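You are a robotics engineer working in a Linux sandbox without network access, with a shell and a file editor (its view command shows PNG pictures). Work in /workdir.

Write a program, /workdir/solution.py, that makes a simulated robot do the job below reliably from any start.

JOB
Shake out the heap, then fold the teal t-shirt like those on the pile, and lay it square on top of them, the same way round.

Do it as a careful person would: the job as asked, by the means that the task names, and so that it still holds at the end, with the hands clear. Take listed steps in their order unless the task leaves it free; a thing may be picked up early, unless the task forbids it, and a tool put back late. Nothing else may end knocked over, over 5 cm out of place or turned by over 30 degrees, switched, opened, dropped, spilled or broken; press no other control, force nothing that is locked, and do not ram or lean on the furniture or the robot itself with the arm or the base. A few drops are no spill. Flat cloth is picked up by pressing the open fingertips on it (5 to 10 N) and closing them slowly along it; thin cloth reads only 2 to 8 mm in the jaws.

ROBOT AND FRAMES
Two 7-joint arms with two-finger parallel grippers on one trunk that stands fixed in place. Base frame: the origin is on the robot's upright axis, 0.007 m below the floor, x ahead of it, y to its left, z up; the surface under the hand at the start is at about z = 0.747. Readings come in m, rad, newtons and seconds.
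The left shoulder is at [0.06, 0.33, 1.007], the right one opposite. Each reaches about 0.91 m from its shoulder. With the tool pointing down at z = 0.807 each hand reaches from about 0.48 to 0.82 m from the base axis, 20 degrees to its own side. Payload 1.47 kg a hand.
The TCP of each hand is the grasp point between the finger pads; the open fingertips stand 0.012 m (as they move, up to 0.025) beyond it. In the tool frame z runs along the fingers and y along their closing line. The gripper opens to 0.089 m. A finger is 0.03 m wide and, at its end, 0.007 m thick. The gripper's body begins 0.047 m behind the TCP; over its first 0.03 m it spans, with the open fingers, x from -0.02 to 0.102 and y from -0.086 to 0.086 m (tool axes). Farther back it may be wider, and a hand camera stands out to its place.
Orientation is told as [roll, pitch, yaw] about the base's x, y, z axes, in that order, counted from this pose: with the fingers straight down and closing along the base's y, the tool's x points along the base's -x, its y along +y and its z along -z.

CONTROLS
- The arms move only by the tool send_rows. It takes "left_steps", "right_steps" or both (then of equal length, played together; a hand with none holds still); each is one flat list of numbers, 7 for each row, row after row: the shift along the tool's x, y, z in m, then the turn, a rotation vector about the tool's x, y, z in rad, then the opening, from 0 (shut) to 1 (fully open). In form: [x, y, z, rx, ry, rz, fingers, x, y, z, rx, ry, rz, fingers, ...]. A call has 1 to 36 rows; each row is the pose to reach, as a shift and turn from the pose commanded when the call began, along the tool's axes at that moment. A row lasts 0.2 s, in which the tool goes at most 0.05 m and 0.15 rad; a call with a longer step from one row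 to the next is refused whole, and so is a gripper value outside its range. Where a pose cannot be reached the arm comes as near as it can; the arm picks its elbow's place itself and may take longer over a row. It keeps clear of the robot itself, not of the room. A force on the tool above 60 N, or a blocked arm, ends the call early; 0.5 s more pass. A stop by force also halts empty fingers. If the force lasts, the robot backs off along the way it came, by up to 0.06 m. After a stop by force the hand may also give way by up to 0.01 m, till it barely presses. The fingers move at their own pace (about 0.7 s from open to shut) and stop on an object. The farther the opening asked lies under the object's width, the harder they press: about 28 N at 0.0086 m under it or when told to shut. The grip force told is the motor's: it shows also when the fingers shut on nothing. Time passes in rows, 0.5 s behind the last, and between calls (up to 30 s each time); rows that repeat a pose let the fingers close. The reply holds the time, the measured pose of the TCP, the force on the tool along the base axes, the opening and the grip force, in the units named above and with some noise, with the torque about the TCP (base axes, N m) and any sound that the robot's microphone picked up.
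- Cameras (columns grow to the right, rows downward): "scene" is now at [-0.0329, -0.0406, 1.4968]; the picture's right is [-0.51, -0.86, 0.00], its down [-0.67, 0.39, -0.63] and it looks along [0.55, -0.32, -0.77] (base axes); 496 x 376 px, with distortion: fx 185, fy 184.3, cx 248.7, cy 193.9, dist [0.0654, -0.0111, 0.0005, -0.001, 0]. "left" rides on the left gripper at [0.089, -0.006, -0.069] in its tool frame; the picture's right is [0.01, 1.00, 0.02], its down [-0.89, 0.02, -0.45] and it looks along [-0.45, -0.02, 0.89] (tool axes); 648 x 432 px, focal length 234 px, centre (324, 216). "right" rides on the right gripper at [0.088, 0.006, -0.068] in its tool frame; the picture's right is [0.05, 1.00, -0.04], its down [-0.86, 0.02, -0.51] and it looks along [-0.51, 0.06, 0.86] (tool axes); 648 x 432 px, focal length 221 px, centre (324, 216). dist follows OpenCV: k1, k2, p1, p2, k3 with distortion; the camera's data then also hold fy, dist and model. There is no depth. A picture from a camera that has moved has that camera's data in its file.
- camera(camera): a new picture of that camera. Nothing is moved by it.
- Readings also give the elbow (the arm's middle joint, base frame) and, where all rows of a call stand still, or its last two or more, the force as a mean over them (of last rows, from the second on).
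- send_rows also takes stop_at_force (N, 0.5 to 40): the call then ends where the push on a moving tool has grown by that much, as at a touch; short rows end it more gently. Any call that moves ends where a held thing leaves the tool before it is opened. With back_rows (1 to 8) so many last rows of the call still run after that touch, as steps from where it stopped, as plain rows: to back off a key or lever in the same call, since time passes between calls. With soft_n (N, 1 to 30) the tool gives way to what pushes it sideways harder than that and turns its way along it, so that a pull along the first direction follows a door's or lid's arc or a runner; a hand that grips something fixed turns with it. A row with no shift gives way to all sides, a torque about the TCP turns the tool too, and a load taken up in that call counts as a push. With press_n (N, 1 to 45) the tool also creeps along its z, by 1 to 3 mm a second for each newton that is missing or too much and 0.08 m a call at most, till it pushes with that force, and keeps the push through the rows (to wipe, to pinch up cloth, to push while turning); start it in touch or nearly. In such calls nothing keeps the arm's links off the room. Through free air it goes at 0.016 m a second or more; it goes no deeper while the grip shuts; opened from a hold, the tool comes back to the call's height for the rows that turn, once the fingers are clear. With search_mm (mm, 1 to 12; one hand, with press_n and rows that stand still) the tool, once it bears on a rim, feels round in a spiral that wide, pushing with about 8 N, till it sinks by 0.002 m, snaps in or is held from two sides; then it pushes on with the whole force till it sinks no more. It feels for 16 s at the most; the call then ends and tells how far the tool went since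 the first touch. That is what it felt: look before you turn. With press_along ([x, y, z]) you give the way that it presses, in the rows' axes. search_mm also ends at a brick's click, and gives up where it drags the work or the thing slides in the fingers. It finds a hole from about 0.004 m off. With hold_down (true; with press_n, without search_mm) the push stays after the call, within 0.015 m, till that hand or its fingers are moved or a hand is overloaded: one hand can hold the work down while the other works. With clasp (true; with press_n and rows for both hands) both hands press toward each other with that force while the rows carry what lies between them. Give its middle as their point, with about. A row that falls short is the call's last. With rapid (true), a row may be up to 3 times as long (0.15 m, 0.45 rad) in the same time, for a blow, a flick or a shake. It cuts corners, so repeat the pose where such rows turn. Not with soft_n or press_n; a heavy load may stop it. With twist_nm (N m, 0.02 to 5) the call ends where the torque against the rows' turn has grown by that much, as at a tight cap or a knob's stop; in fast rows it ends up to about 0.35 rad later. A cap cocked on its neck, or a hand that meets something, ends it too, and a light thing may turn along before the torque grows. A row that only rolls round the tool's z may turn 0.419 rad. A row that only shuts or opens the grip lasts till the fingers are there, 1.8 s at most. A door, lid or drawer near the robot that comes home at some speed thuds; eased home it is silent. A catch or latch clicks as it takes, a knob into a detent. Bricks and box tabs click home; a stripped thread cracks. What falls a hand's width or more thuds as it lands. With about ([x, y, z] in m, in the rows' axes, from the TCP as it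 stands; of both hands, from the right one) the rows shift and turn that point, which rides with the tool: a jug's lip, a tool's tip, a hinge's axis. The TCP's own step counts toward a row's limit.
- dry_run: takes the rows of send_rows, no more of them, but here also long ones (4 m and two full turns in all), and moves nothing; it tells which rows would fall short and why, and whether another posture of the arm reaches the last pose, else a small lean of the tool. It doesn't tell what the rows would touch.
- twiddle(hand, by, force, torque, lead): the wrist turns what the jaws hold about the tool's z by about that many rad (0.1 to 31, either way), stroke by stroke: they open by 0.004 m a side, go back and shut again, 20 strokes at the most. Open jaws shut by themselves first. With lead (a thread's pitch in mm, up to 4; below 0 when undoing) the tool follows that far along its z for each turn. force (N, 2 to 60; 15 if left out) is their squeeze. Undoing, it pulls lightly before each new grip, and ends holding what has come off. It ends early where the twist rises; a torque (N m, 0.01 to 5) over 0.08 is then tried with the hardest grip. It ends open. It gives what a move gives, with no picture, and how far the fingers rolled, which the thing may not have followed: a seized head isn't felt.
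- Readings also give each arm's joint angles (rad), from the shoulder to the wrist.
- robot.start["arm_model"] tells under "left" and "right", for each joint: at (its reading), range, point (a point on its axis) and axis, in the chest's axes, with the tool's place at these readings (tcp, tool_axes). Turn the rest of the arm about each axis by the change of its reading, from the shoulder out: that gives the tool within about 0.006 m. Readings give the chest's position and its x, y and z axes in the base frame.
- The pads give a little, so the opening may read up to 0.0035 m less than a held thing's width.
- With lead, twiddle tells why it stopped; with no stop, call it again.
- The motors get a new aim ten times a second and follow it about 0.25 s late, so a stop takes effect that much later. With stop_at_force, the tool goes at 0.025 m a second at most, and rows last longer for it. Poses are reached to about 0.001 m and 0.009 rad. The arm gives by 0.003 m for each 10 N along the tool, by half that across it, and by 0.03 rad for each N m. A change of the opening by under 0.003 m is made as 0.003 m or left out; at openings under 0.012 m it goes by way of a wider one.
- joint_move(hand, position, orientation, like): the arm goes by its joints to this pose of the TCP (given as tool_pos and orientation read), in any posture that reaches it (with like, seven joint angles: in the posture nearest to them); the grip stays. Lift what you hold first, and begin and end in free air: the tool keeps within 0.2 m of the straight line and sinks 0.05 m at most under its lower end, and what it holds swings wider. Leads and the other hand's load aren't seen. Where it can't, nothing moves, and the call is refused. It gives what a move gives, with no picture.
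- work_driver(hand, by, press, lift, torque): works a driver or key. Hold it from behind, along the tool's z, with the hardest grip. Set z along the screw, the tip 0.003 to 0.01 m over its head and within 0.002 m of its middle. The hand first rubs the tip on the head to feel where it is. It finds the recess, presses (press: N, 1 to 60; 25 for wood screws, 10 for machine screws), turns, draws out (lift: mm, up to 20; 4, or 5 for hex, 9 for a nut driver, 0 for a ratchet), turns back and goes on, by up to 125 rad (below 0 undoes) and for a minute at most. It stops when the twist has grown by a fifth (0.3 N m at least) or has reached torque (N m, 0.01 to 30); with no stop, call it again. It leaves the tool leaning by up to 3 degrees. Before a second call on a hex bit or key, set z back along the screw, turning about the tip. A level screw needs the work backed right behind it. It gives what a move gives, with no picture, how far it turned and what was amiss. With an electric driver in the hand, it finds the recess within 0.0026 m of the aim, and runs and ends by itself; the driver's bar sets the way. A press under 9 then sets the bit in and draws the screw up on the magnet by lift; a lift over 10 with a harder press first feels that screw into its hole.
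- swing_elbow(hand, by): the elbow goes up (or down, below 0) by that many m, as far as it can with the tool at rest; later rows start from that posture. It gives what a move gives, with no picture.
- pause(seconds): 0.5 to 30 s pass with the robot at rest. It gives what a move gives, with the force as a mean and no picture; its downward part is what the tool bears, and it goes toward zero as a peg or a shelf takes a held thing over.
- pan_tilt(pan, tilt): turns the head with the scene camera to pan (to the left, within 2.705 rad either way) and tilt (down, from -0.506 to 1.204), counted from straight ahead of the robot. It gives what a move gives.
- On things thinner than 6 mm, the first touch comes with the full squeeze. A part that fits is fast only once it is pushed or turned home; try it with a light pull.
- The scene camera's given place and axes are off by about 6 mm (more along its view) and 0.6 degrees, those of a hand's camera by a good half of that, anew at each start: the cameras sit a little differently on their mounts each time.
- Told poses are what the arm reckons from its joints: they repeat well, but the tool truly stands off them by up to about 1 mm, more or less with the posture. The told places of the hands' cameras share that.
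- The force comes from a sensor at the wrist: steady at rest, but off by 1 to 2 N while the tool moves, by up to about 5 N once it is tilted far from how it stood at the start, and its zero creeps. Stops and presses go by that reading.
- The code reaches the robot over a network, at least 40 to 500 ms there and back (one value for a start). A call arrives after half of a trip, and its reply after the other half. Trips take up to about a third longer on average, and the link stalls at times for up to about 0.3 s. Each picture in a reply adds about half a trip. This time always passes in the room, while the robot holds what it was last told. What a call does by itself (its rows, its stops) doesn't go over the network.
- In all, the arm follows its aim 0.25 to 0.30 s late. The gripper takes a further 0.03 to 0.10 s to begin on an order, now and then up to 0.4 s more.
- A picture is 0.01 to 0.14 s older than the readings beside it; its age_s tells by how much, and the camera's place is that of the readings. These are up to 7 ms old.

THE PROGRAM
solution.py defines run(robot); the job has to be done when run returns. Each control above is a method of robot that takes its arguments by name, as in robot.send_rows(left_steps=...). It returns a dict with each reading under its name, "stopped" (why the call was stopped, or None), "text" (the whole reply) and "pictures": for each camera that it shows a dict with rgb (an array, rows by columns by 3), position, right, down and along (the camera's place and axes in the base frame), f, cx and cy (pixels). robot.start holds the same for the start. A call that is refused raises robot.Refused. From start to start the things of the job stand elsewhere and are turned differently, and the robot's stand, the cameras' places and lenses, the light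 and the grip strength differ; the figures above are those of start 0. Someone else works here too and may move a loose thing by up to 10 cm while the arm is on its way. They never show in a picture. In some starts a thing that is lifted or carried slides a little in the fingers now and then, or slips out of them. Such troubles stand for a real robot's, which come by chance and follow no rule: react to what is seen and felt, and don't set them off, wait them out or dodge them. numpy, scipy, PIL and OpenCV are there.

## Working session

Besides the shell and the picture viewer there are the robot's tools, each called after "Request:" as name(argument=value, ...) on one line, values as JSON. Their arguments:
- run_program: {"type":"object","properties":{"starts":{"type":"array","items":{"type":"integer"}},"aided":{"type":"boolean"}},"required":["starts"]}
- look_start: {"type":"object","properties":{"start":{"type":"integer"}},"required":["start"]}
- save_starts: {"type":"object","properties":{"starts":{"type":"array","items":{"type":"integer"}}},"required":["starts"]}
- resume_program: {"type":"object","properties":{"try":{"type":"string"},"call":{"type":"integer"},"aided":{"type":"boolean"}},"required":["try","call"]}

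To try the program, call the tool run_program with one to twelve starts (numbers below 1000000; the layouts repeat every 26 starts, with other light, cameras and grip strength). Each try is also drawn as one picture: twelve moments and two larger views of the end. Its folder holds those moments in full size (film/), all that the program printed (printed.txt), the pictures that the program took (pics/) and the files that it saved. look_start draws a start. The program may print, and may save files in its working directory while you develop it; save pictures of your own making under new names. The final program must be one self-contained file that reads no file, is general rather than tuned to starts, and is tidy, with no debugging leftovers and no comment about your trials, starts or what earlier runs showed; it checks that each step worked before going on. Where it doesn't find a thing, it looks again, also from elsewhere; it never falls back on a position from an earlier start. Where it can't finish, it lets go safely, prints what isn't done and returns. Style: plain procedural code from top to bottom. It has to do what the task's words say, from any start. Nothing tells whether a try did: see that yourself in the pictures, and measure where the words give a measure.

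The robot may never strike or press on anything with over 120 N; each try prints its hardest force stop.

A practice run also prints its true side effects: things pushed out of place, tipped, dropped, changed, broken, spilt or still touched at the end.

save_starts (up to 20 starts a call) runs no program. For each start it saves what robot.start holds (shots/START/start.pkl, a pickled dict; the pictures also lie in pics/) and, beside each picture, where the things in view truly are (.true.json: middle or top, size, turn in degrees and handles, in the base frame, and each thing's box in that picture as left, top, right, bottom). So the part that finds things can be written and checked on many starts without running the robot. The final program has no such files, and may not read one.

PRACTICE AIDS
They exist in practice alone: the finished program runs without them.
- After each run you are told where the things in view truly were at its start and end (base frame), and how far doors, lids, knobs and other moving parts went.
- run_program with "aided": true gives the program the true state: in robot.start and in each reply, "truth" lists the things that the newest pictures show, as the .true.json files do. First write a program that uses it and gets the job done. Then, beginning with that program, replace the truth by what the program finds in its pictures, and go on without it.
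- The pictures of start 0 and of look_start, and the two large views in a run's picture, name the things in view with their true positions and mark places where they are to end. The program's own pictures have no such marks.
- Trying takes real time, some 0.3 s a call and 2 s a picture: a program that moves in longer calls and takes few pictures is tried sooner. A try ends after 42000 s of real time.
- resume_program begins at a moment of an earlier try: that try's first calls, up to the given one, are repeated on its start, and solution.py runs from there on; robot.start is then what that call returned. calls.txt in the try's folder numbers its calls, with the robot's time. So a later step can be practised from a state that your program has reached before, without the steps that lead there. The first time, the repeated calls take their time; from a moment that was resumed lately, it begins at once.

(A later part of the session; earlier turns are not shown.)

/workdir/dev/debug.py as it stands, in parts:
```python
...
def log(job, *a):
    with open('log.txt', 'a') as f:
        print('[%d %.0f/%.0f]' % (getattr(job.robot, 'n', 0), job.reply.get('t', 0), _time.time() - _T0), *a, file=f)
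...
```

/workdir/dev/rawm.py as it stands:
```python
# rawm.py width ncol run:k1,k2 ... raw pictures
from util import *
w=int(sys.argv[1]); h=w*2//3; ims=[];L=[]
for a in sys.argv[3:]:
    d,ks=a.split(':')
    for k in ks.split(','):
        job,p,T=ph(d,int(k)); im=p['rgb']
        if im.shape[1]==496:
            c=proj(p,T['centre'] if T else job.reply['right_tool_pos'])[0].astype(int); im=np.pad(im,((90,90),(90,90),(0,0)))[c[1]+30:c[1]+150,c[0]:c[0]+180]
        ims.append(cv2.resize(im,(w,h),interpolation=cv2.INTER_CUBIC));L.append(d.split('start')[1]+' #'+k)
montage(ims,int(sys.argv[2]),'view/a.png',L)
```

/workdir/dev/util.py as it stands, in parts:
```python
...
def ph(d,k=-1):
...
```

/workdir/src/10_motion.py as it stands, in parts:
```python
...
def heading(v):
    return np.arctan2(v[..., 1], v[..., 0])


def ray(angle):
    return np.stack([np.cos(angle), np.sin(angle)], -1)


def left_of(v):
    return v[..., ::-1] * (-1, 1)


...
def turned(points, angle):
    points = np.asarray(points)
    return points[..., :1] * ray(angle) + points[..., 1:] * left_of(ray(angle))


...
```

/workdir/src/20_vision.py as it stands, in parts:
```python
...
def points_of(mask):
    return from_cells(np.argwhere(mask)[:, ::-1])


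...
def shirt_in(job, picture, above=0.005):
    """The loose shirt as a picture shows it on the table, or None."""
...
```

View /workdir/view/a.png

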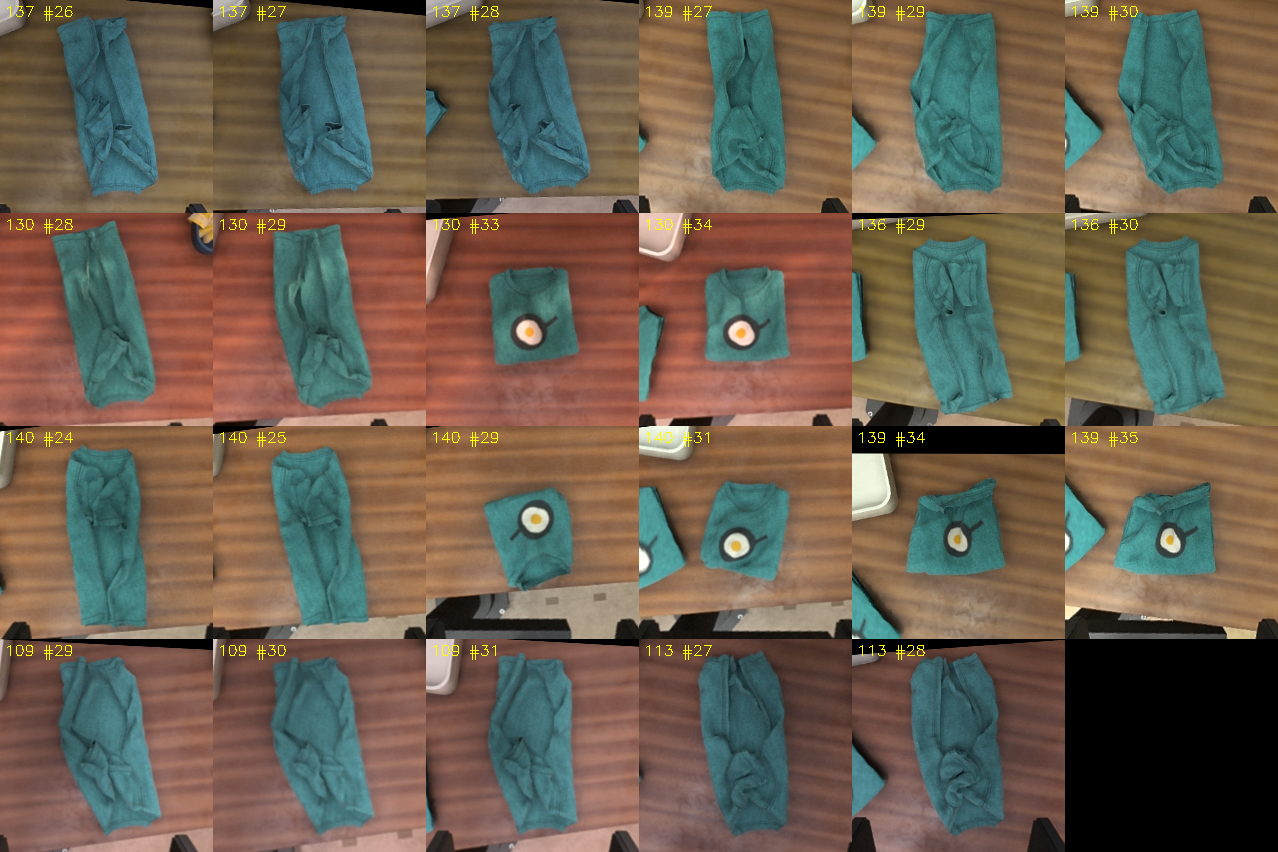

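```bash
cd /workdir && for a in 137:11[34] 139:11[56] 130:12[89] 136:13[01] 130:14[67]; do grep -h -E "^\[${a#*:} .* mv " runs/030_start${a%:*}/log.txt | cut -c1-200; done; cat > dev/t_lay.py <<'E'
from t_fit import *
for d in sorted(sum((glob.glob('runs/%s*'%a) for a in sys.argv[1:]),[])):
    d=d[5:]; k=0; prev=None; lay=None
    for l in open(f'runs/{d}/log.txt'):
        if ' photo ' in l: k=int(l.split(' photo ')[1].split()[0])
        if ' LAY ' in l: prev=lay; lay=[float(x) for x in re.findall(r'-?\d+\.?\d*(?:e-?\d+)?',l.split('LAY')[1])]
        if 'OPEN?' in l:
            job,p,T=ph(d,k); end=np.array(lay[1:3]); out=lay[4]*left_of(ray(lay[3])); sh=shirt_in(job,p)
            c=turned(points_of(sh.mask)-end,-heading(out)); mid=c[np.abs(c[:,1])<0.02,0]
            loc=lambda q: np.rint(1000*turned(np.array(q)[...,:2]-end,-heading(out))).astype(int)
            print(d[-3:],k,'way%+d g%.2f %s'%(lay[4],lay[5],'flip' if prev[4]==lay[4] else '    '),'table %.3f'%job.table,'hem %d collar %d len %d'%(1000*mid.min(),1000*mid.max(),1000*np.ptp(mid)),'corners',loc(T['own_corners'][:2])[:,0],'sleeves',loc(T['own_corners'][2:]).ravel(),'top %d'%(1000*(T['top_z']-job.table)),'cost %.1f'%lay[0])
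E
python3 dev/t_lay.py 029 030 | sort -k3,3 -s
```

```text
[113 338/3104]  mv r [ 0.516 -0.444  0.783 -1.365  0.002 -0.002] F[-0.4, 0.4, 0.3] g86.0:0  
[114 341/3140]  mv r [ 0.465 -0.371  0.77  -1.364 -0.002  0.002] F[0.1, 0.2, 1.2] g84.0:0 {'press_n': 4} 
[115 371/3167]  mv r [ 0.501 -0.402  0.771 -1.503 -0.002 -0.002] F[0.0, -0.3, 0.3] g86.1:0  
[116 374/3203]  mv r [ 0.508 -0.304  0.758 -1.512 -0.001 -0.002] F[-0.1, -0.9, 1.0] g85.1:0 {'press_n': 4} 
[128 430/4071]  mv r [ 0.521 -0.397  0.781 -1.353  0.002  0.005] F[0.0, -0.3, -0.1] g86.0:0  
[129 433/4116]  mv r [ 0.49  -0.302  0.767 -1.351 -0.001 -0.007] F[0.5, -1.4, 3.1] g85.6:2 {'press_n': 4} 
[130 381/3621]  mv l [ 0.537 -0.297  0.79  -2.219  0.037 -0.413] F[-0.1, 0.3, 0.2] g49.7:0 r [ 0.46  -0.41   0.783 -2.212  0.063  0.088] F[0.8, 0.3, 0.5] g48.9:0  
[131 384/3682]  mv l [ 0.504 -0.242  0.776 -1.949 -0.103 -0.279] F[0.6, -1.5, 5.7] g50.0:1 r [ 0.453 -0.361  0.776 -1.952  0.043  0.096] F[1.0, -0.4, 3.1] g48.9:1 {'press_n': 4} 
[146 481/4536]  mv l [ 0.565 -0.264  0.784 -0.966  0.193 -0.276] F[0.0, 0.4, 2.9] g50.4:0 r [ 0.633 -0.372  0.783 -0.971 -0.073  0.095] F[-0.1, -0.3, 1.4] g49.7:0  
[147 485/4618]  mv l [ 0.461 -0.19   0.778 -1.005  0.187 -0.286] F[2.1, -1.2, 10.3] g51.5:3 r [ 0.524 -0.293  0.782 -1.004 -0.059  0.101] F[0.5, -0.8, 1.0] g49.7:0 {'press_n': 4} 
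105 12 way+1 g-0.02      table 0.748 hem -38 collar 379 len 418 corners [-25 -27] sleeves [ 240  169  257 -218] top 31 cost 0.1
114 15 way+1 g-0.02      table 0.745 hem -32 collar 379 len 412 corners [-24 -24] sleeves [ 242  155  264 -152] top 33 cost 0.2
115 19 way+1 g-0.02      table 0.739 hem -26 collar 381 len 408 corners [-18 -35] sleeves [ 237  196  249 -158] top 29 cost 1.2
131 21 way+1 g-0.02      table 0.748 hem -27 collar 384 len 411 corners [-24 -26] sleeves [ 250  155  264 -150] top 36 cost 0.1
134 17 way+1 g0.05      table 0.733 hem -20 collar 319 len 340 corners [-15 -24] sleeves [ 335  177  338 -197] top 42 cost 2.4
134 22 way+1 g0.05      table 0.733 hem -22 collar 393 len 415 corners [-15 -25] sleeves [ 304  239  303 -166] top 41 cost 2.4
135 16 way+1 g-0.02      table 0.745 hem -23 collar 362 len 385 corners [-21 -17] sleeves [ 267  121  244 -167] top 31 cost 0.2
135 21 way+1 g-0.02      table 0.745 hem -15 collar 371 len 386 corners [-31 -13] sleeves [ 276  141  265 -170] top 28 cost 0.3
136 19 way+1 g-0.02      table 0.747 hem -23 collar 384 len 408 corners [-16 -18] sleeves [ 274  150  280 -140] top 29 cost 0.2
140 16 way+1 g-0.02      table 0.744 hem -40 collar 385 len 426 corners [-24 -28] sleeves [ 292  180  286 -194] top 30 cost 0.2
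104 17 way-1 g-0.02 flip table 0.747 hem -24 collar 391 len 415 corners [-15 -10] sleeves [ 237  175  246 -128] top 34 cost 0.4
104 21 way-1 g-0.02      table 0.747 hem -27 collar 381 len 408 corners [-36 -21] sleeves [ 270  173  239 -150] top 37 cost 0.4
106 16 way-1 g-0.02 flip table 0.736 hem 4 collar 377 len 373 corners [-17 -23] sleeves [ 211  164  210 -134] top 34 cost 0.3
108 21 way-1 g-0.02      table 0.733 hem -18 collar 384 len 402 corners [-20 -19] sleeves [ 286  148  250 -152] top 29 cost 4.4
109 18 way-1 g-0.02      table 0.746 hem -20 collar 385 len 406 corners [-29 -23] sleeves [ 270  152  256 -153] top 29 cost 2.3
111 26 way-1 g-0.02 flip table 0.748 hem -39 collar 375 len 415 corners [-22 -22] sleeves [ 225  180  198 -133] top 36 cost 1.5
113 11 way-1 g-0.02 flip table 0.737 hem -30 collar 378 len 408 corners [-26  -8] sleeves [ 272  212  246 -137] top 30 cost 0.4
113 16 way-1 g-0.02      table 0.737 hem -24 collar 373 len 398 corners [-32 -19] sleeves [ 260  187  296 -170] top 36 cost 0.4
130 16 way-1 g-0.02 flip table 0.747 hem -61 collar 352 len 413 corners [-26 -40] sleeves [ 233  206  243 -168] top 35 cost 0.5
130 20 way-1 g-0.02      table 0.747 hem -33 collar 387 len 420 corners [-25 -29] sleeves [ 250  180  241 -155] top 36 cost 0.5
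137 13 way-1 g-0.02 flip table 0.748 hem -29 collar 374 len 404 corners [  0 -27] sleeves [ 244  176  202 -134] top 45 cost 1.1
137 17 way-1 g-0.02      table 0.748 hem -38 collar 372 len 410 corners [-39 -26] sleeves [ 226  193  241 -148] top 38 cost 1.1
138 16 way-1 g-0.02      table 0.732 hem -28 collar 388 len 416 corners [-24 -26] sleeves [ 242  173  257 -154] top 32 cost 0.8
139 13 way-1 g-0.02 flip table 0.737 hem -53 collar 389 len 443 corners [-23 -17] sleeves [ 245  181  214 -131] top 33 cost 0.4
139 18 way-1 g-0.02      table 0.737 hem -37 collar 387 len 425 corners [-30 -23] sleeves [ 281  196  279 -196] top 35 cost 0.4
141 14 way-1 g-0.02 flip table 0.739 hem -34 collar 376 len 410 corners [-33 -25] sleeves [ 262  221  226 -148] top 42 cost 2.2
141 18 way-1 g-0.02      table 0.739 hem -19 collar 380 len 400 corners [-33 -24] sleeves [ 256  197  258 -180] top 38 cost 2.2
```

```bash
cd /workdir && grep -A16 'NEAT' runs/030_start139/log.txt | grep -E ' mv |HALVE' | head -7 | cut -c1-200; grep -E '^\[(1[3-9]|2[0-4]) ' runs/030_start139/log.txt | grep -v photo | sed -E 's/([0-9]\.[0-9]{3})[0-9]+/\1/g' | cut -c1-130; python3 dev/rawm.py 430 3 030_start139:31,32,33,34,4,5,6 030_start134:26,28
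```

```text
[129 415/3353]  mv l [ 0.288 -0.296  0.769 -1.461  0.109 -0.708] F[0.1, 0.0, 0.3] g46.7:0 r [ 0.303 -0.436  0.77  -1.454  0.053  0.16 ] F[0.5, -1.1, -0.1] g44.8:0  
[130 418/3407]  mv l [ 0.312 -0.299  0.768 -1.464  0.11  -0.718] F[-2.4, 0.4, 8.2] g2.4:20 r [ 0.328 -0.432  0.766 -1.459  0.051  0.152] F[-1.2, -2.0, 6.9] g6.1:13 {'press_n': 7} 
[131 420/3448]  mv l [ 0.384 -0.286  0.829 -1.453  0.036 -0.3  ] F[-0.2, -0.3, 0.0] g2.4:20 r [ 0.397 -0.42   0.83  -1.462 -0.016  0.118] F[0.0, -0.1, -0.3] g5.1:20  
[134 424/3525]  mv l [ 0.48  -0.274  0.93  -1.411  0.05  -0.312] F[0.1, -0.2, 0.2] g2.4:20 r [ 0.501 -0.405  0.93  -1.409 -0.011  0.112] F[0.2, -0.7, -0.1] g5.1:19  
[135 424/3535] HALVE -1 0 -0.0030092421261095625 [ 0.313 -0.298  0.329 -0.435] [ 0.638 -0.246  0.665 -0.382]
[136 429/3625]  mv l [ 0.639 -0.245  0.78  -1.374  0.187 -0.532] F[-0.8, -0.2, 2.4] g2.4:20 r [ 0.668 -0.38   0.777 -1.371 -0.027  0.112] F[-0.4, -1.1, 3.9] g5.1:20  
[137 432/3706]  mv l [ 0.708 -0.234  0.848 -1.368  0.4   -0.71 ] F[0.2, 0.7, 0.5] g30.4:0 r [ 0.736 -0.369  0.846 -1.371 -0.026  0.114] F[0.4, -0.8, 0.0] g30.1:0  
[13 32/35] PILE [ 0.426 -0.048] 0.733 0.216 0.179 print [ 0.383 -0.069]
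[14 36/39]  mv r [ 0.474 -0.33   1.094 -0.     0.318  0.002] F[0.0, -0.4, 0.3] g88.8:0  
[16 41/43]  mv r [ 0.384  0.002  1.094 -1.097  0.148 -0.283] F[-1.2, 1.1, 1.1] g88.8:0  
[17 43/45]  mv r [ 0.385  0.001  1.094 -1.097  0.146 -0.288] F[-0.6, 1.1, 1.1] g88.8:0 {'joint': 1} 
[18 43/47] PILE [ 0.426 -0.052] 0.729 0.216 0.179 print [ 0.385 -0.072]
[19 50/52]  mv r [ 0.415 -0.119  1.094  1.498  0.02   0.32 ] F[0.6, -1.4, -1.0] g88.8:0  
[20 52/54]  mv r [ 0.415 -0.118  1.094  1.498  0.025  0.317] F[0.5, -1.3, -0.7] g88.8:0 {'joint': 1} 
[21 52/55] PILE [ 0.421 -0.048] 0.729 0.216 0.180 print [ 0.379 -0.068]
[22 58/59]  mv r [ 0.361 -0.051  1.045  0.002  0.321  0.003] F[-0.2, -0.4, 0.2] g88.8:0  
[23 58/60] PILE [ 0.425 -0.048] 0.734 0.215 0.179 print [ 0.383 -0.068]
[24 62/62]  mv r [ 0.35  -0.375  1.145 -0.002  0.32  -0.001] F[-0.1, -0.4, 0.2] g88.8:0  
```

View /workdir/view/a.png

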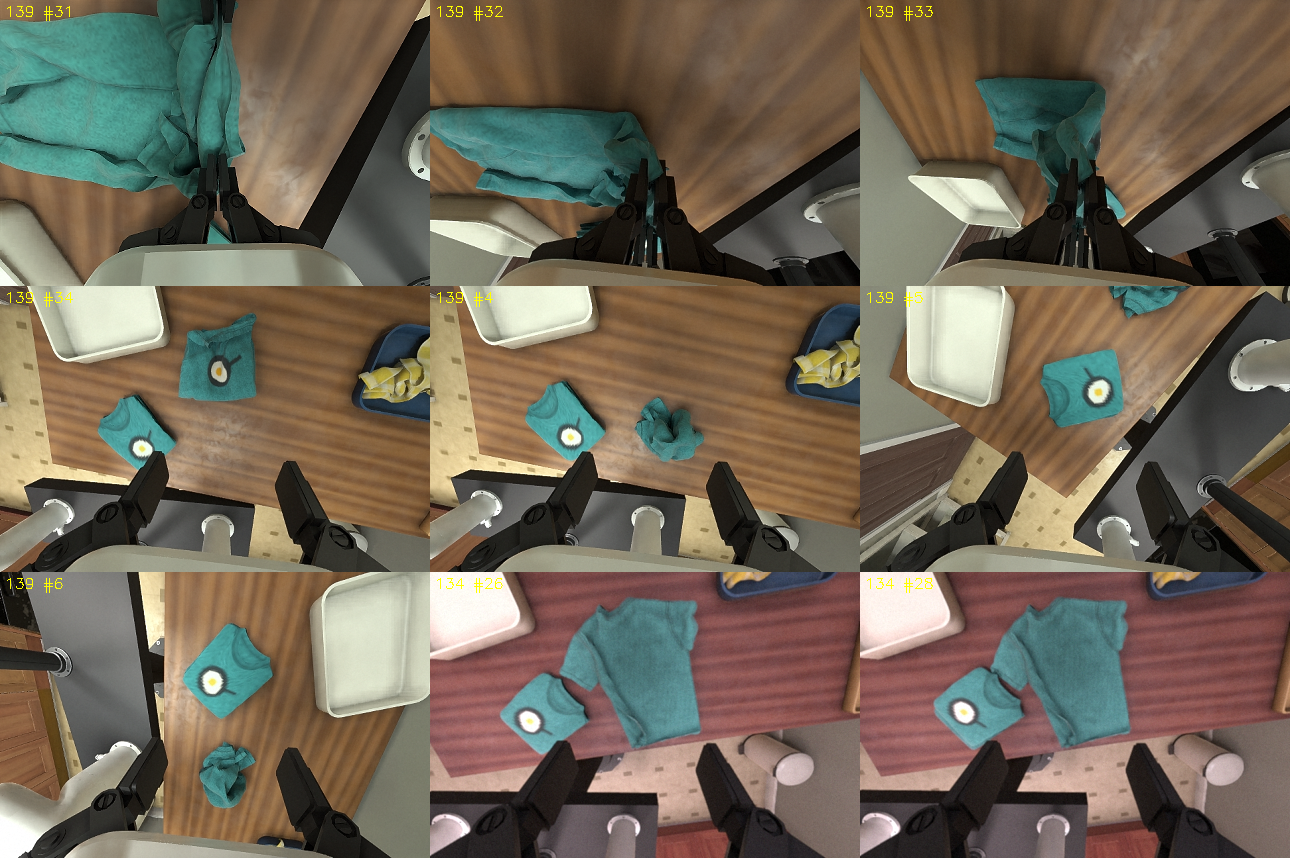

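```bash
cd /workdir && wc -l src/*.py && cat src/10_motion.py && cat dev/variant.py
```

```text
  217 src/10_motion.py
  368 src/20_vision.py
   80 src/25_fit.py
  420 src/30_unfold.py
  307 src/40_fold.py
   25 src/90_run.py
 1417 total
"""Shake out a heaped t-shirt, fold it like those on the pile and lay it on top of them."""
from types import SimpleNamespace

import cv2
import numpy as np
from scipy import ndimage, optimize
from scipy.spatial.transform import Rotation

HANDS = ("left", "right")
SHOULDER = {"left": np.array([0.06, 0.33, 1.007]), "right": np.array([0.06, -0.33, 1.007])}
REST = {"left": np.array([0.40, 0.25, 1.12]), "right": np.array([0.42, -0.50, 1.15])}
WRIST_REACH, WRIST_OFFSET, HAND_LENGTH, FINGERTIP = 0.649, 0.076, 0.247, 0.025
FULL_GAP = 0.089
NOMINAL_TABLE = 0.747
PILE_HEIGHT = 0.036
ROUNDS = 26
FINGERS_DOWN, TOOL_AT_ZERO = np.diag([1.0, -1, -1]), np.diag([-1.0, 1, -1])
TILTS = np.dstack(np.meshgrid(*[np.linspace(-1.32, 1.32, 67)] * 2)).reshape(-1, 2)


class Unfinished(Exception):
    """The job cannot go on."""


# ---------------------------------------------------------------- geometry

def size(v):
    return np.linalg.norm(v, axis=-1)


def unit(v):
    return np.asarray(v, float) / max(size(v), 1e-9)


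def heading(v):
    return np.arctan2(v[..., 1], v[..., 0])


def ray(angle):
    return np.stack([np.cos(angle), np.sin(angle)], -1)


def left_of(v):
    return v[..., ::-1] * (-1, 1)


def wrap(angle, period=2 * np.pi):
    return (angle + period / 2) % period - period / 2


def turned(points, angle):
    points = np.asarray(points)
    return points[..., :1] * ray(angle) + points[..., 1:] * left_of(ray(angle))


def excess(value, scale):
    """A cost that is nothing up to 0, and 1 at `scale`."""
    return (np.maximum(value, 0) / scale) ** 2


def cheapest(cost, low, high):
    """The least cost and its parameters, found by sampling ever more closely round the best ones."""
    random = np.random.default_rng(0)
    plans = random.uniform(low, high, (8000, len(low)))
    for width in (0.08, 0.04, 0.02, 0.01):
        best = plans[np.argsort(cost(plans))[:20]]
        plans = np.clip(random.normal(np.repeat(best, 100, axis=0), width * np.subtract(high, low)), low, high)
    costs = cost(plans)
    return costs.min(), plans[np.argmin(costs)]


# ---------------------------------------------------------------- arm motion
# A pose is the TCP's x, y and z, the heading of the tool's x, the fingers' tilt toward x and y, and their gap.

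def axes(pose):
    tilt = Rotation.from_rotvec([pose[5], -pose[4], 0])
    return (tilt * Rotation.from_euler("z", pose[3])).as_matrix() @ FINGERS_DOWN


def pointing(tilt):
    angle = size(tilt)[..., None]
    return np.concatenate([tilt * np.sinc(angle / np.pi), -np.cos(angle)], -1)


def where(job, hand):
    measured = Rotation.from_euler("xyz", job.reply[hand + "_orientation"]).as_matrix() @ TOOL_AT_ZERO
    tilt = unit(measured[:2, 2]) * np.arccos(np.clip(-measured[2, 2], -1, 1))
    yaw = heading(Rotation.from_rotvec([-tilt[1], tilt[0], 0]).apply(measured[:, 0]))
    yaw = job.yaw[hand] + wrap(yaw - job.yaw[hand])
    return np.array([*job.reply[hand + "_tool_pos"], yaw, *tilt, job.gap[hand]])


def fingertips(pose):
    return pose[:3] + FINGERTIP * pointing(pose[4:6])


def changed(pose, shift=(0, 0, 0), gap=None):
    return np.array([*(pose[:3] + shift), *pose[3:6], pose[6] if gap is None else gap])


def from_shoulder(hand, points):
    return np.asarray(points)[..., :2] - SHOULDER[hand][:2]


def spare_reach(hand, tips, tilt):
    """How far the arm is from being stretched."""
    fingers = pointing(tilt)
    wrist = tips - (HAND_LENGTH + FINGERTIP) * fingers - SHOULDER[hand]
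    axial = (wrist * fingers).sum(-1)
    radial = np.sqrt(np.maximum(size(wrist) ** 2 - axial ** 2, 0))
    return WRIST_REACH - np.hypot(axial, radial - WRIST_OFFSET)


def spare_on_table(job, hand, points, yaw, leans):
    """The most reach that a hand has to spare with both fingertips on the table."""
    tips = np.insert(points, 2, job.table, axis=-1)
    return np.max([spare_reach(hand, tips, lean * ray(yaw)) for lean in leans], axis=0)


def pose_at(job, hand, point, height, yaw, gap=0.0, lean=0.0, roll=0.0):
    """The pose with the fingertips' lowest corner at a height over a point, tilted as wanted if the reach allows.

    Leaning keeps both fingertips equally high, and rolling does not.
    """
    tilts = TILTS + (lean, roll)
    corner = np.abs(np.sin(tilts)) @ (0.012, 0.006 + gap / 2)
    tips = np.column_stack([point + 0.011 * np.tanh(5 * tilts[:, :1]) * ray(yaw), job.table + height + corner])
    cost = TILTS ** 2 @ (1, 1 + 300 * gap) + 300 * np.maximum(0.015 - spare_reach(hand, tips, turned(tilts, yaw)), 0)
    wrists = tips - HAND_LENGTH * pointing(turned(tilts, yaw))
    cost += 300 * sum(np.maximum(0.27 - size(from_shoulder(side, wrists)), 0) for side in HANDS)
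    too_flat = (tilts[:, 0] < -0.3 - 5 * height) | (size(tilts) > 0.9 + 2 * height)
    best = np.argmin(cost + 1000 * too_flat)
    tilt = turned(tilts[best], yaw)
    return np.array([*(tips[best] - FINGERTIP * pointing(tilt)), yaw, *tilt, gap])


def within_reach(hand, pose):
    """The pose, tilted farther outward if the arm needs that."""
    pose = pose.copy()
    for _ in range(60):
        if spare_reach(hand, fingertips(pose), pose[4:6]) < 0.012:
            pose[4:6] += 0.01 * unit(from_shoulder(hand, pose))
    return pose


def in_rows(job, routes, shift, turn, soft=False):
    """The routes cut into rows of a greatest shift and turn, the hands in step with each other."""
    routes = {hand: np.array([where(job, hand), *route]) for hand, route in routes.items()}
    legs = np.array([np.diff(route, axis=0) for route in routes.values()])
    rows = np.max([size(legs[..., :3]) / shift, (np.abs(legs[..., 3]) + size(legs[..., 4:6])) / turn,
                   soft * np.abs(legs[..., 6]) / 0.025], axis=(0, 1))
    marks = np.concatenate([[0], np.cumsum(np.maximum(np.ceil(rows), 1))])
    times = sorted([*np.arange(1, marks[-1] + 1), *([0.4, marks[-1] - 0.4] if soft else [])])
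    return {hand: np.array([np.interp(times, marks, column) for column in route.T]).T
            for hand, route in routes.items()}


def play(job, paths, **options):
    """Send one pose per row, or more rows where it is too far; tells whether all rows were played."""
    pace = 3 if options.get("rapid") else 1
    paths = in_rows(job, paths, 0.0495 * pace, 0.148 * pace)
    for first in range(0, len(next(iter(paths.values()))), 36):
        steps = {}
        for hand, path in paths.items():
            here = where(job, hand)
            frame = axes(here)
            steps[hand + "_steps"] = [
                float(value) for pose in path[first:first + 36] for value in (
                    *(frame.T @ (pose[:3] - here[:3])),
                    *Rotation.from_matrix(frame.T @ axes(pose)).as_rotvec(),
                    np.clip(pose[6] / FULL_GAP, 0, 1))]
        job.reply = job.robot.send_rows(**steps, **options)
        cut = bool(job.reply["stopped"]) or "out of reach" in job.reply["text"]
        for hand, path in paths.items():
            rows = path[first:first + 36]
            last = np.argmin(size(rows[:, :3] - job.reply[hand + "_tool_pos"])) if cut else -1
            job.yaw[hand], job.gap[hand] = rows[last, 3], rows[last, 6]
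        log_move(job, paths, options)  #D
        if cut:
            return False
    return True


def glide(job, routes, step=0.045, **options):
    """Move through waypoints, starting and ending softly."""
    return play(job, in_rows(job, routes, step, 0.14, soft=True), **options)


def lifted_clear(job, hand):
    here = where(job, hand)
    return changed(here, (0, 0, max(0.0, job.table + 0.16 - here[2])))


def unwind(job, hand, pose):
    """Bring an empty hand to a pose in free air, with the elbow up and the wrist within its range."""
    outward = float(heading(from_shoulder(hand, pose)))
    job.reply = job.robot.joint_move(
        hand=hand, position=pose[:3].tolist(),
        orientation=Rotation.from_matrix(axes(pose) @ TOOL_AT_ZERO).as_euler("xyz").tolist(),
        like=[outward if hand == "right" else -outward, -0.2, 0, 1.7, 0, 1.5, 0])
    job.yaw[hand] = pose[3]
    log_move(job, {hand: [where(job, hand)]}, {"joint": 1})  #D


def travel(job, hand, pose):
    """Raise an empty hand and bring it to a pose, in a posture that leaves room for the other arm."""
    arrived = size(where(job, hand) - pose) < 0.02 or glide(job, {hand: [lifted_clear(job, hand), pose]})
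    if not arrived or abs(job.reply[hand + "_joint angles"][2]) > 0.3:
        unwind(job, hand, pose)


def rest_pose(hand):
    return np.array([*REST[hand], heading(from_shoulder(hand, REST[hand])), 0, 0, FULL_GAP])


def park(job, hand):
    travel(job, hand, rest_pose(hand))
import os as _os
ROUNDS = 11
_S = int((_os.getcwd().split('start') + ['1'])[1])
HEM_STATION = (0.055, 0.085)[_S % 2]
SLANT = (0.08, 0.18)[_S // 2 % 2]
BITE = (0.034, 0.04)[_S % 3 == 0]
def leeway_of(job):
    return 1.0 if job.rounds > 3 else 1.6
_neat = is_neat
def is_neat(job, box, length):
    _neat(job, box, length)
    job.rounds = 0
    return True
_lies = lies_on_pile
def lies_on_pile(job):
    log(job, "RESULT", _lies(job))
    if _S % 2:
        log(job, "TAKEBACK", take_back(job))
        set_down(job)
        find_shirt(job)
    return True
```

```bash
cd /workdir && cat src/40_fold.py src/90_run.py
```

```text
# ---------------------------------------------------------------- folding

def turn_over(job, tip, out, crease, zone):
    """Carry the edge at `tip` over a crease to its mirror image, and draw it on till `zone` is free of cloth."""
    bite, gap = 0.028, 0.04
    held = tip - bite * out
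    beyond = max(mirrored(held, crease)[0], 0.015)
    target = held - 2 * beyond * ray(crease[0])
    turn = 2 * wrap(crease[0] - heading(out))
    yaw = pinch_yaw(job, "right", tip, easy_yaw("right", held, heading(left_of(out)) + turn / 2) - turn / 2)
    route = []
    for phase in np.linspace(0, np.pi, 9)[1:]:
        part = (1 - np.cos(phase)) / 2
        height = 0.004 + 0.012 * part + beyond * (0.4 * np.sin(phase) + 0.9 * min(part, 1 - part))
        route.append(pose_at(job, "right", held + part * (target - held), height, yaw + part * turn, lean=0.2 * part))
    done = (pinch(job, {"right": pose_at(job, "right", held + out * gap / 2, 0.008, yaw, gap)}, (*(-out * gap / 2), 0))
            and glide(job, {"right": route}) and holds(job, "right"))
    view = done and shirt_in(job, photo(job, "right"), 0.008)
    if view:
        left_over = sample(view.mask, zone).mean() * size(zone[0, -1] - zone[0, 0])
        pull = min(2 * left_over, job.pile.width - 0.01 - bite - beyond)
        log(job, "PULL", left_over, pull, "beyond", beyond)  #D
        log_map(job, "pull", view.colours, [view.mask], [target], [zone[:, 0]])  #D
        if pull > 0.005:
            glide(job, {"right": [pose_at(job, "right", target - pull * ray(crease[0]), 0.016, yaw + turn)]}, 0.02)
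    let_go(job, ["right"], -0.03 * ray(crease[0]) * done)


def fold_sides(job, shirt, fit):
    """Fold each side onto the back, first near its hem and then by its sleeve; returns the view of the strip."""
    along, half = ray(fit.angle), job.pile.width / 2 - 0.004
    hem = sample(distance_to(shirt.mask), placed(fit, CUT_HEM)).mean() + CUT_HEM[0, 0]
    for side in (1, -1):
        across = side * left_of(along)
        for station, slant in ((hem + HEM_STATION, 0), (0.08, SLANT)):
            normal = heading(across - slant * along)
            crease = (normal, placed(fit, (station, side * half)) @ ray(normal))
            zone = placed(fit, [[(station + x, side * y) for y in np.linspace(half, half + 0.06, 60)]
                                for x in np.linspace(-0.04, 0.04, 10)])
            for least in (0.02, 0.032):
                tip, out = tip_of(shirt, lambda edge: edge @ across - np.abs((edge - fit.centre) @ along - station))
                log(job, "SIDE", side, station, mirrored(tip, crease)[0])  #D
                if mirrored(tip, crease)[0] < least:
                    break
                out = ray(normal + (station > 0) * np.clip(wrap(heading(out) - normal), -0.45, 0.45))
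                turn_over(job, tip, out, crease, zone)
                shirt = find_shirt(job, 0.45)
    return shirt


def box_of(shirt, angle):
    """The rectangle of a folded shirt whose collar lies roughly toward `angle`, and the cloth in its frame."""
    edge = outline(shirt.mask)
    angle += wrap(np.radians(cv2.minAreaRect(edge.astype(np.float32))[2]) - angle, np.pi / 2)
    box = squared_up(shirt.mask, angle)
    box.cloth = turned(points_of(shirt.mask) - box.centre, -box.angle)
    return box


def find_box(job, angle):
    return box_of(find_shirt(job, 0.45, 0.014), angle)


def end_of(cloth, end, lanes):
    """How far the cloth, in a box's frame, reaches in each lane toward the collar (1) or away from it (-1)."""
    return np.array([np.max(end * cloth[np.abs(cloth[:, 1] - lane) < 0.004, 0], initial=0) for lane in lanes])


def collar_grips(box, bite):
    """Two points inside the corners beside the collar, in the box's frame."""
    along, across = box.cloth.T
    sides = np.percentile(across[np.abs(along - box.length / 2 + 0.045) < 0.015], (98, 2))
    edges = end_of(box.cloth, 1, sides + (-0.016, 0.016))
    lanes = sides.mean() + max(np.ptp(sides) / 2 - 0.016, 0.069) * np.array([1, -1])
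    return np.column_stack([np.minimum(edges, edges.min() + 0.006) - bite, lanes])


def stance_cost(job, pair):
    """How hard it is to pinch two neighbouring corners; 1 is about the limit."""
    line = line_of(pair)
    cost = awkwardness(job, pair) + excess(np.abs(line + 1.25) - 0.4, 0.45)
    for index, (hand, leans) in enumerate(zip(HANDS, ((0.3, 0.5, 0.7), (-0.1, 0)))):
        cost += excess(0.03 - spare_on_table(job, hand, pair[..., index, :], line, leans), 0.02)
    return cost


def on_table(box, points):
    return box.centre + turned(points, box.angle)


def slid(box, plans, points, part=1.0):
    """Where points of a box get to in a slide, whose plan holds the shift, the turn and the right hand's place."""
    return box.centre + part * plans[..., None, :2] + turned(points, box.angle + part * plans[..., 2:3])


def sliding_hands(box, plans, part):
    return slid(box, plans, plans[..., None, 3:] * [[-1], [1]] * (1 + min(0.08 * part, 0.02)), part)


def plan_slide(job, box, effort, hands):
    """The cost and plan of the best slide; one hand alone can shift the box, but not turn it."""
    half = np.array([box.length, box.width]) / 2
    spots = np.array([(x, y) for x in (-1, -0.5, 0, 0.5, 1) for y in (-1, 1)]) * half

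    def cost(plans):
        left_to_do = effort(lambda points: slid(box, plans, points))
        total = np.minimum(left_to_do, 6) + 2.5 * np.log1p(left_to_do) + size(plans[:, :2])
        for part, margin in ((0.3, 0.005), (0.7, 0.005), (1, 0.045)):
            total += excess(margin - sample(job.gangway, slid(box, plans, spots, part)), 0.015).sum(1)
            total += excess(-0.005 - sample(job.room, slid(box, plans, spots, part)), 0.03).sum(1)
        if hands == 1:
            return total + 0.7
        strain = np.max([awkwardness(job, sliding_hands(box, plans, part)) for part in (0, 0.3, 0.7, 1)], axis=0)
        return total + strain + excess(strain - 0.7, 0.2) + 0.2 * np.abs(plans[:, 2]) - 2 * size(plans[:, 3:]) / half[0]

    limits = np.array([0.25, 0.3, *(hands - 1) * np.abs([1.9, *(half - (0.04, 0.035))])])
    return cheapest(cost, -limits, limits)


def sliding_poses(job, box, plan, part):
    pair = sliding_hands(box, plan, part)
    if plan[3:].any():
        return both_at(job, pair, 0.01, 0.05)
    return {"right": pose_at(job, "right", pair[1], 0.01, easy_yaw("right", box.centre, box.angle + np.pi / 2), 0.085)}


def bring_to_hand(job, box, effort):
    """Slide a folded shirt under the fingertips till it lies well for the next step; returns its box."""
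    for _ in range(5):
        plan = min((plan_slide(job, box, effort, hands) for hands in (1, 2)), key=lambda slide: slide[0])[1]
        now, then = (effort(lambda points: slid(box, plan, points, part)) for part in (0, 1))
        log(job, "AIM", now, then, box.centre, box.angle, box.length, box.width, plan, np.array([awkwardness(job, sliding_hands(box, plan, part)) for part in (0, 0.5, 1)]))  #D
        if now < 1.2 * then + 0.7:
            break
        rows = int(max((size(plan[:2]) + abs(plan[2]) * size(plan[3:])) / 0.02, abs(plan[2]) / 0.09)) + 2
        poses = [sliding_poses(job, box, plan, part) for part in (0, 0, *np.linspace(0, 1, rows))]
        pressed = come_down(job, poses[0])
        if pressed:
            glide(job, {hand: [both[hand] for both in poses] for hand in poses[0]}, press_n=4)
        turn = pressed * (job.yaw["right"] - poses[0]["right"][3])
        glide(job, {hand: [lifted_clear(job, hand)] for hand in poses[0]})
        park(job, "left")
        job.shirt_at = box.centre + pressed * plan[:2]
        box = find_box(job, box.angle + turn)
    return box


def is_neat(job, box, length):
    """Whether a folded shirt is square, of the wanted size, and has nothing sticking out."""
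    sticking_out = (np.abs(box.cloth) - (box.length / 2, box.width / 2)).max()
    flaws = (abs(box.length - length) / (0.08 * length), abs(box.width - job.pile.width) / 0.02,
             sticking_out / 0.012, (1 - area(box.mask) / (box.length * box.width)) / 0.13)
    log(job, "NEAT?", np.array(flaws), box.length, box.width)  #D
    return max(flaws) < leeway_of(job)


def corner_pair(station, order):
    """Points near both sides of a folded shirt; with order 1 the left hand's is on its left, seen toward the collar."""
    return np.array([(station, 0.07), (station, -0.07)])[::order]


def corners_are_up(job, box, grips):
    """Whether each hand's camera sees bare table where its corner lay."""
    for hand, (station, lane) in zip(HANDS, grips):
        patch = np.dstack(np.meshgrid(station + np.linspace(0, 0.025, 12), lane * np.linspace(0.6, 1.2, 12)))
        colours, seen = redraw(photo(job, hand), np.insert(on_table(box, patch), 2, job.table + 0.004, axis=-1))
        log(job, "UP?", hand, (teal(colours) & seen).mean(), seen.mean())  #D
        if (teal(colours) & seen).mean() > 0.25:
            return False
    return True


def brush_off(job, out):
    """Let go with both hands, and stroke the pinched edge flat toward `out`."""
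    stroke = ((0.008, 0, 0.016), (0.015, 0, 0.03), *((way, 0, 0.03) for way in np.linspace(0.015, 0.065, 5)),
              *((0.07, rise, 0.03) for rise in (0.01, 0.035, 0.07)))
    play(job, {hand: [within_reach(hand, changed(where(job, hand), (*(way * out), rise), gap))
                      for way, rise, gap in stroke] for hand in HANDS})
    park(job, "left")


def take_corners(job, box, order, bite, roll):
    """Pinch and raise the corners beside the collar, farther in after each miss; returns the box, grips and bite."""
    for bite in bite + np.array([0, 0.008, 0.016]):
        out, gap = ray(box.angle), bite + 0.015
        grips = collar_grips(box, bite)[::order]
        taken = on_table(box, grips)
        if pinch(job, both_at(job, taken + out * gap / 2, 0.005, gap, -roll * order), -np.append(out, roll) * gap / 2):
            if carry(job, [(taken - 0.07 * out, 0.07)]) and corners_are_up(job, box, grips):
                return box, grips, bite
            carry(job, [(taken, 0.012)])
        let_go(job, HANDS, 0.035 * out)
        park(job, "left")
        box = find_box(job, box.angle)
    return None, None, None


def halving_effort(job, at, order, pull):
    """How hard it is to take the collar's end of a strip, draw the strip on by `pull` and fold it in half."""
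    taken, pulled, crease, landed = (at(corner_pair(station, order))
                                     for station in (0.18, 0.18 + pull, pull, pull - 0.185))
    tight = (excess(0.04 - sample(job.room, crease), 0.015) + excess(0.05 - sample(job.gangway, pulled), 0.02)
             + excess(0.22 - size(from_shoulder("right", pulled)), 0.025)).sum(-1)
    return (stance_cost(job, taken) + excess(size(from_shoulder("left", pulled[..., 0, :])) - 0.83, 0.02)
            + awkwardness(job, landed) + tight + 3 * pull)


def arch(start, end, first, last):
    """Stations on the bow in which a fold is carried from one pair to another, between two angles of it."""
    radius = size(end - start).mean() / 2
    return [(start + (end - start) * (1 - np.cos(phase)) / 2, 0.013 + 0.92 * radius * np.sin(phase))
            for phase in np.linspace(first, last, 5)]


def halve(job, strip):
    """Fold the collar's end onto the hem with both hands; returns the packet's box, or None.

    The strip is first drawn along if the arms need that, and the hem is looked at from the top of the fold.
    """
    ways = [(order, pull) for order in (1, -1) for pull in (0, 0.03, 0.06, 0.09, 0.12)]
    strip = bring_to_hand(job, strip, lambda at: np.min([halving_effort(job, at, *way) for way in ways], axis=0))
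    order, pull = min(ways, key=lambda way: halving_effort(job, lambda points: on_table(strip, points), *way))
    if not is_neat(job, strip, 2 * job.pile.length):
        return None
    strip, grips, bite = take_corners(job, strip, order, 0.03, 0.07)
    if not strip:
        return None
    out, lanes = ray(strip.angle), np.linspace(-0.06, 0.06, 9)
    hem = np.median(end_of(strip.cloth, -1, lanes))
    middle = (bite - hem, np.median(strip.cloth[strip.cloth[:, 0] < 0.06 - hem, 1]))
    start, end = (on_table(strip, pair) + pull * out for pair in (grips, middle + (grips - grips.mean(0)) * (-1, 1)))
    draw = [(start + 0.01 * out, 0.06)] if pull else []
    raised = carry(job, draw + arch(start, end, 0.9, 1.6), step=0.035) and holds(job, *HANDS)
    view = raised and shirt_in(job, photo(job, "right"), 0.01)
    if not view:
        return None
    drawn = hem - np.median(end_of(turned(points_of(view.mask) - strip.centre, -strip.angle), -1, lanes))
    log(job, "HALVE", order, pull, drawn, start.ravel(), end.ravel())  #D
    log_map(job, "halve", view.colours, [view.mask, strip.mask], end)  #D
    start, end = np.array([start, end]) + np.clip(drawn - pull, -0.08, 0.05) * out
    if not (carry(job, arch(start, end, 2.0, np.pi), step=0.035) and holds(job, *HANDS)):
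        return None
    brush_off(job, -out)
    job.shirt_at = end.mean(0) + 0.08 * out
    return find_box(job, heading(-out))


def hangs_together(job, hang):
    """Whether no layer has dropped out of the packet that hangs between the hands."""
    hanging = hanging_view(job)
    aside, above = (map_points() - HANG_ORIGIN).transpose(2, 0, 1)
    outside = (np.abs(aside) > job.pile.width / 2 + 0.06) | (above < -hang - 0.06)
    log(job, "TOGETHER?", hanging and area(hanging.mask & outside), hanging and area(hanging.mask), hanging and area(hanging.print))  #D
    hanging and log_map(job, "packet", hanging.colours, [hanging.mask, outside], [HANG_ORIGIN])  #D
    return holds(job, *HANDS) and not (hanging and area(hanging.mask & outside) > 0.002)


def stack(job, packet):
    """Lift the packet by the corners beside its collar and trail it onto the pile; tells whether it got there."""
    order = 1 if abs(wrap(job.pile.angle - 0.35)) < 1.6 else -1
    packet = bring_to_hand(job, packet, lambda at: stance_cost(job, at(corner_pair(0.09, order))))
    if not is_neat(job, packet, job.pile.length + 0.005):
        return False
    packet, grips, _ = take_corners(job, packet, order, BITE, 0.15)
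    if not packet:
        return False
    out, hang = ray(packet.angle), packet.length / 2 + grips[:, 0].mean()
    taken = on_table(packet, grips)

    def over_pile(back, height):
        return on_table(job.pile, grips + (0.007 - back, 0)), PILE_HEIGHT + height

    up = [(taken - 0.3 * hang * out, 0.7 * hang), (taken - 0.7 * hang * out, hang + 0.19)]
    down = [*turning_way(up[-1][0], *over_pile(hang + 0.04, hang + 0.07)),
            *(over_pile(back * hang, rise * hang) for back, rise in ((1.03, 1.03), (0.6, 0.72), (0.2, 0.35))),
            over_pile(0, 0.014)]
    if not (carry(job, up) and hangs_together(job, hang) and carry(job, down, step=0.03) and holds(job, *HANDS)):
        return False
    brush_off(job, ray(job.pile.angle))
    return True


def turning_way(start, end, height):
    """Stations from one pair to another that keep the hands equally far apart."""
    return [(pair_at(start.mean(0) + part * (end - start).mean(0), line, span_of(start)), height)
            for part, line in zip(np.linspace(0, 1, 6), np.linspace(line_of(start), line_of(end), 6))]


def lies_on_pile(job):
    """Whether the pile is as square as before, and shows the new shirt's print in its middle near the fold."""
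    before = job.pile
    after = pile_in(job, look(job, before.centre, 0.45), before.centre, 1.7 * PILE_HEIGHT)
    if not after:
        return False
    overhang = np.abs(turned(outline(after.mask) - before.centre, -before.angle)) - (before.length / 2, before.width / 2)
    print_off = turned(after.print_at - before.print_at, -before.angle) + (0.02, 0)
    log(job, "ONPILE?", overhang.max(0), print_off)  #D
    return max(overhang.max() - 0.003, *np.abs(print_off)) < 0.025


def take_back(job):
    """Pinch the t-shirt on the pile, to begin again with it; tells whether the hand holds it."""
    spot = on_table(job.pile, (0.03, 0))
    yaw = easy_yaw("right", spot, job.pile.angle + np.pi / 2)
    return any(pinch(job, {"right": pose_at(job, "right", spot, PILE_HEIGHT + 0.03, yaw, gap)}) for gap in (0.04, 0.06))


def run(robot):
    job = SimpleNamespace(robot=robot, reply=robot.start, table=NOMINAL_TABLE, rounds=ROUNDS,
                          random=np.random.default_rng(0), lens_shift=dict.fromkeys(HANDS, np.zeros(3)),
                          yaw=dict.fromkeys(HANDS, 0.0), gap=dict.fromkeys(HANDS, FULL_GAP))
    job.mount = camera_mount(job, "right")
    try:
        for hand in HANDS:
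            unwind(job, hand, rest_pose(hand))
        job.reply = robot.pan_tilt(pan=float(heading(SHOW_AT)), tilt=0.65)
        survey(job)
        laid = None
        while True:
            shirt, fit = shake_out(job, laid)
            packet = halve(job, box_of(fold_sides(job, shirt, fit), fit.angle))
            if packet and stack(job, packet):
                if lies_on_pile(job):
                    break
                if job.rounds < 6 or not take_back(job):
                    raise Unfinished("the t-shirt does not lie square on the pile")
            laid = set_down(job)
    except (Unfinished, robot.Refused) as trouble:
        print("Not done:", trouble)
    set_down(job)
```

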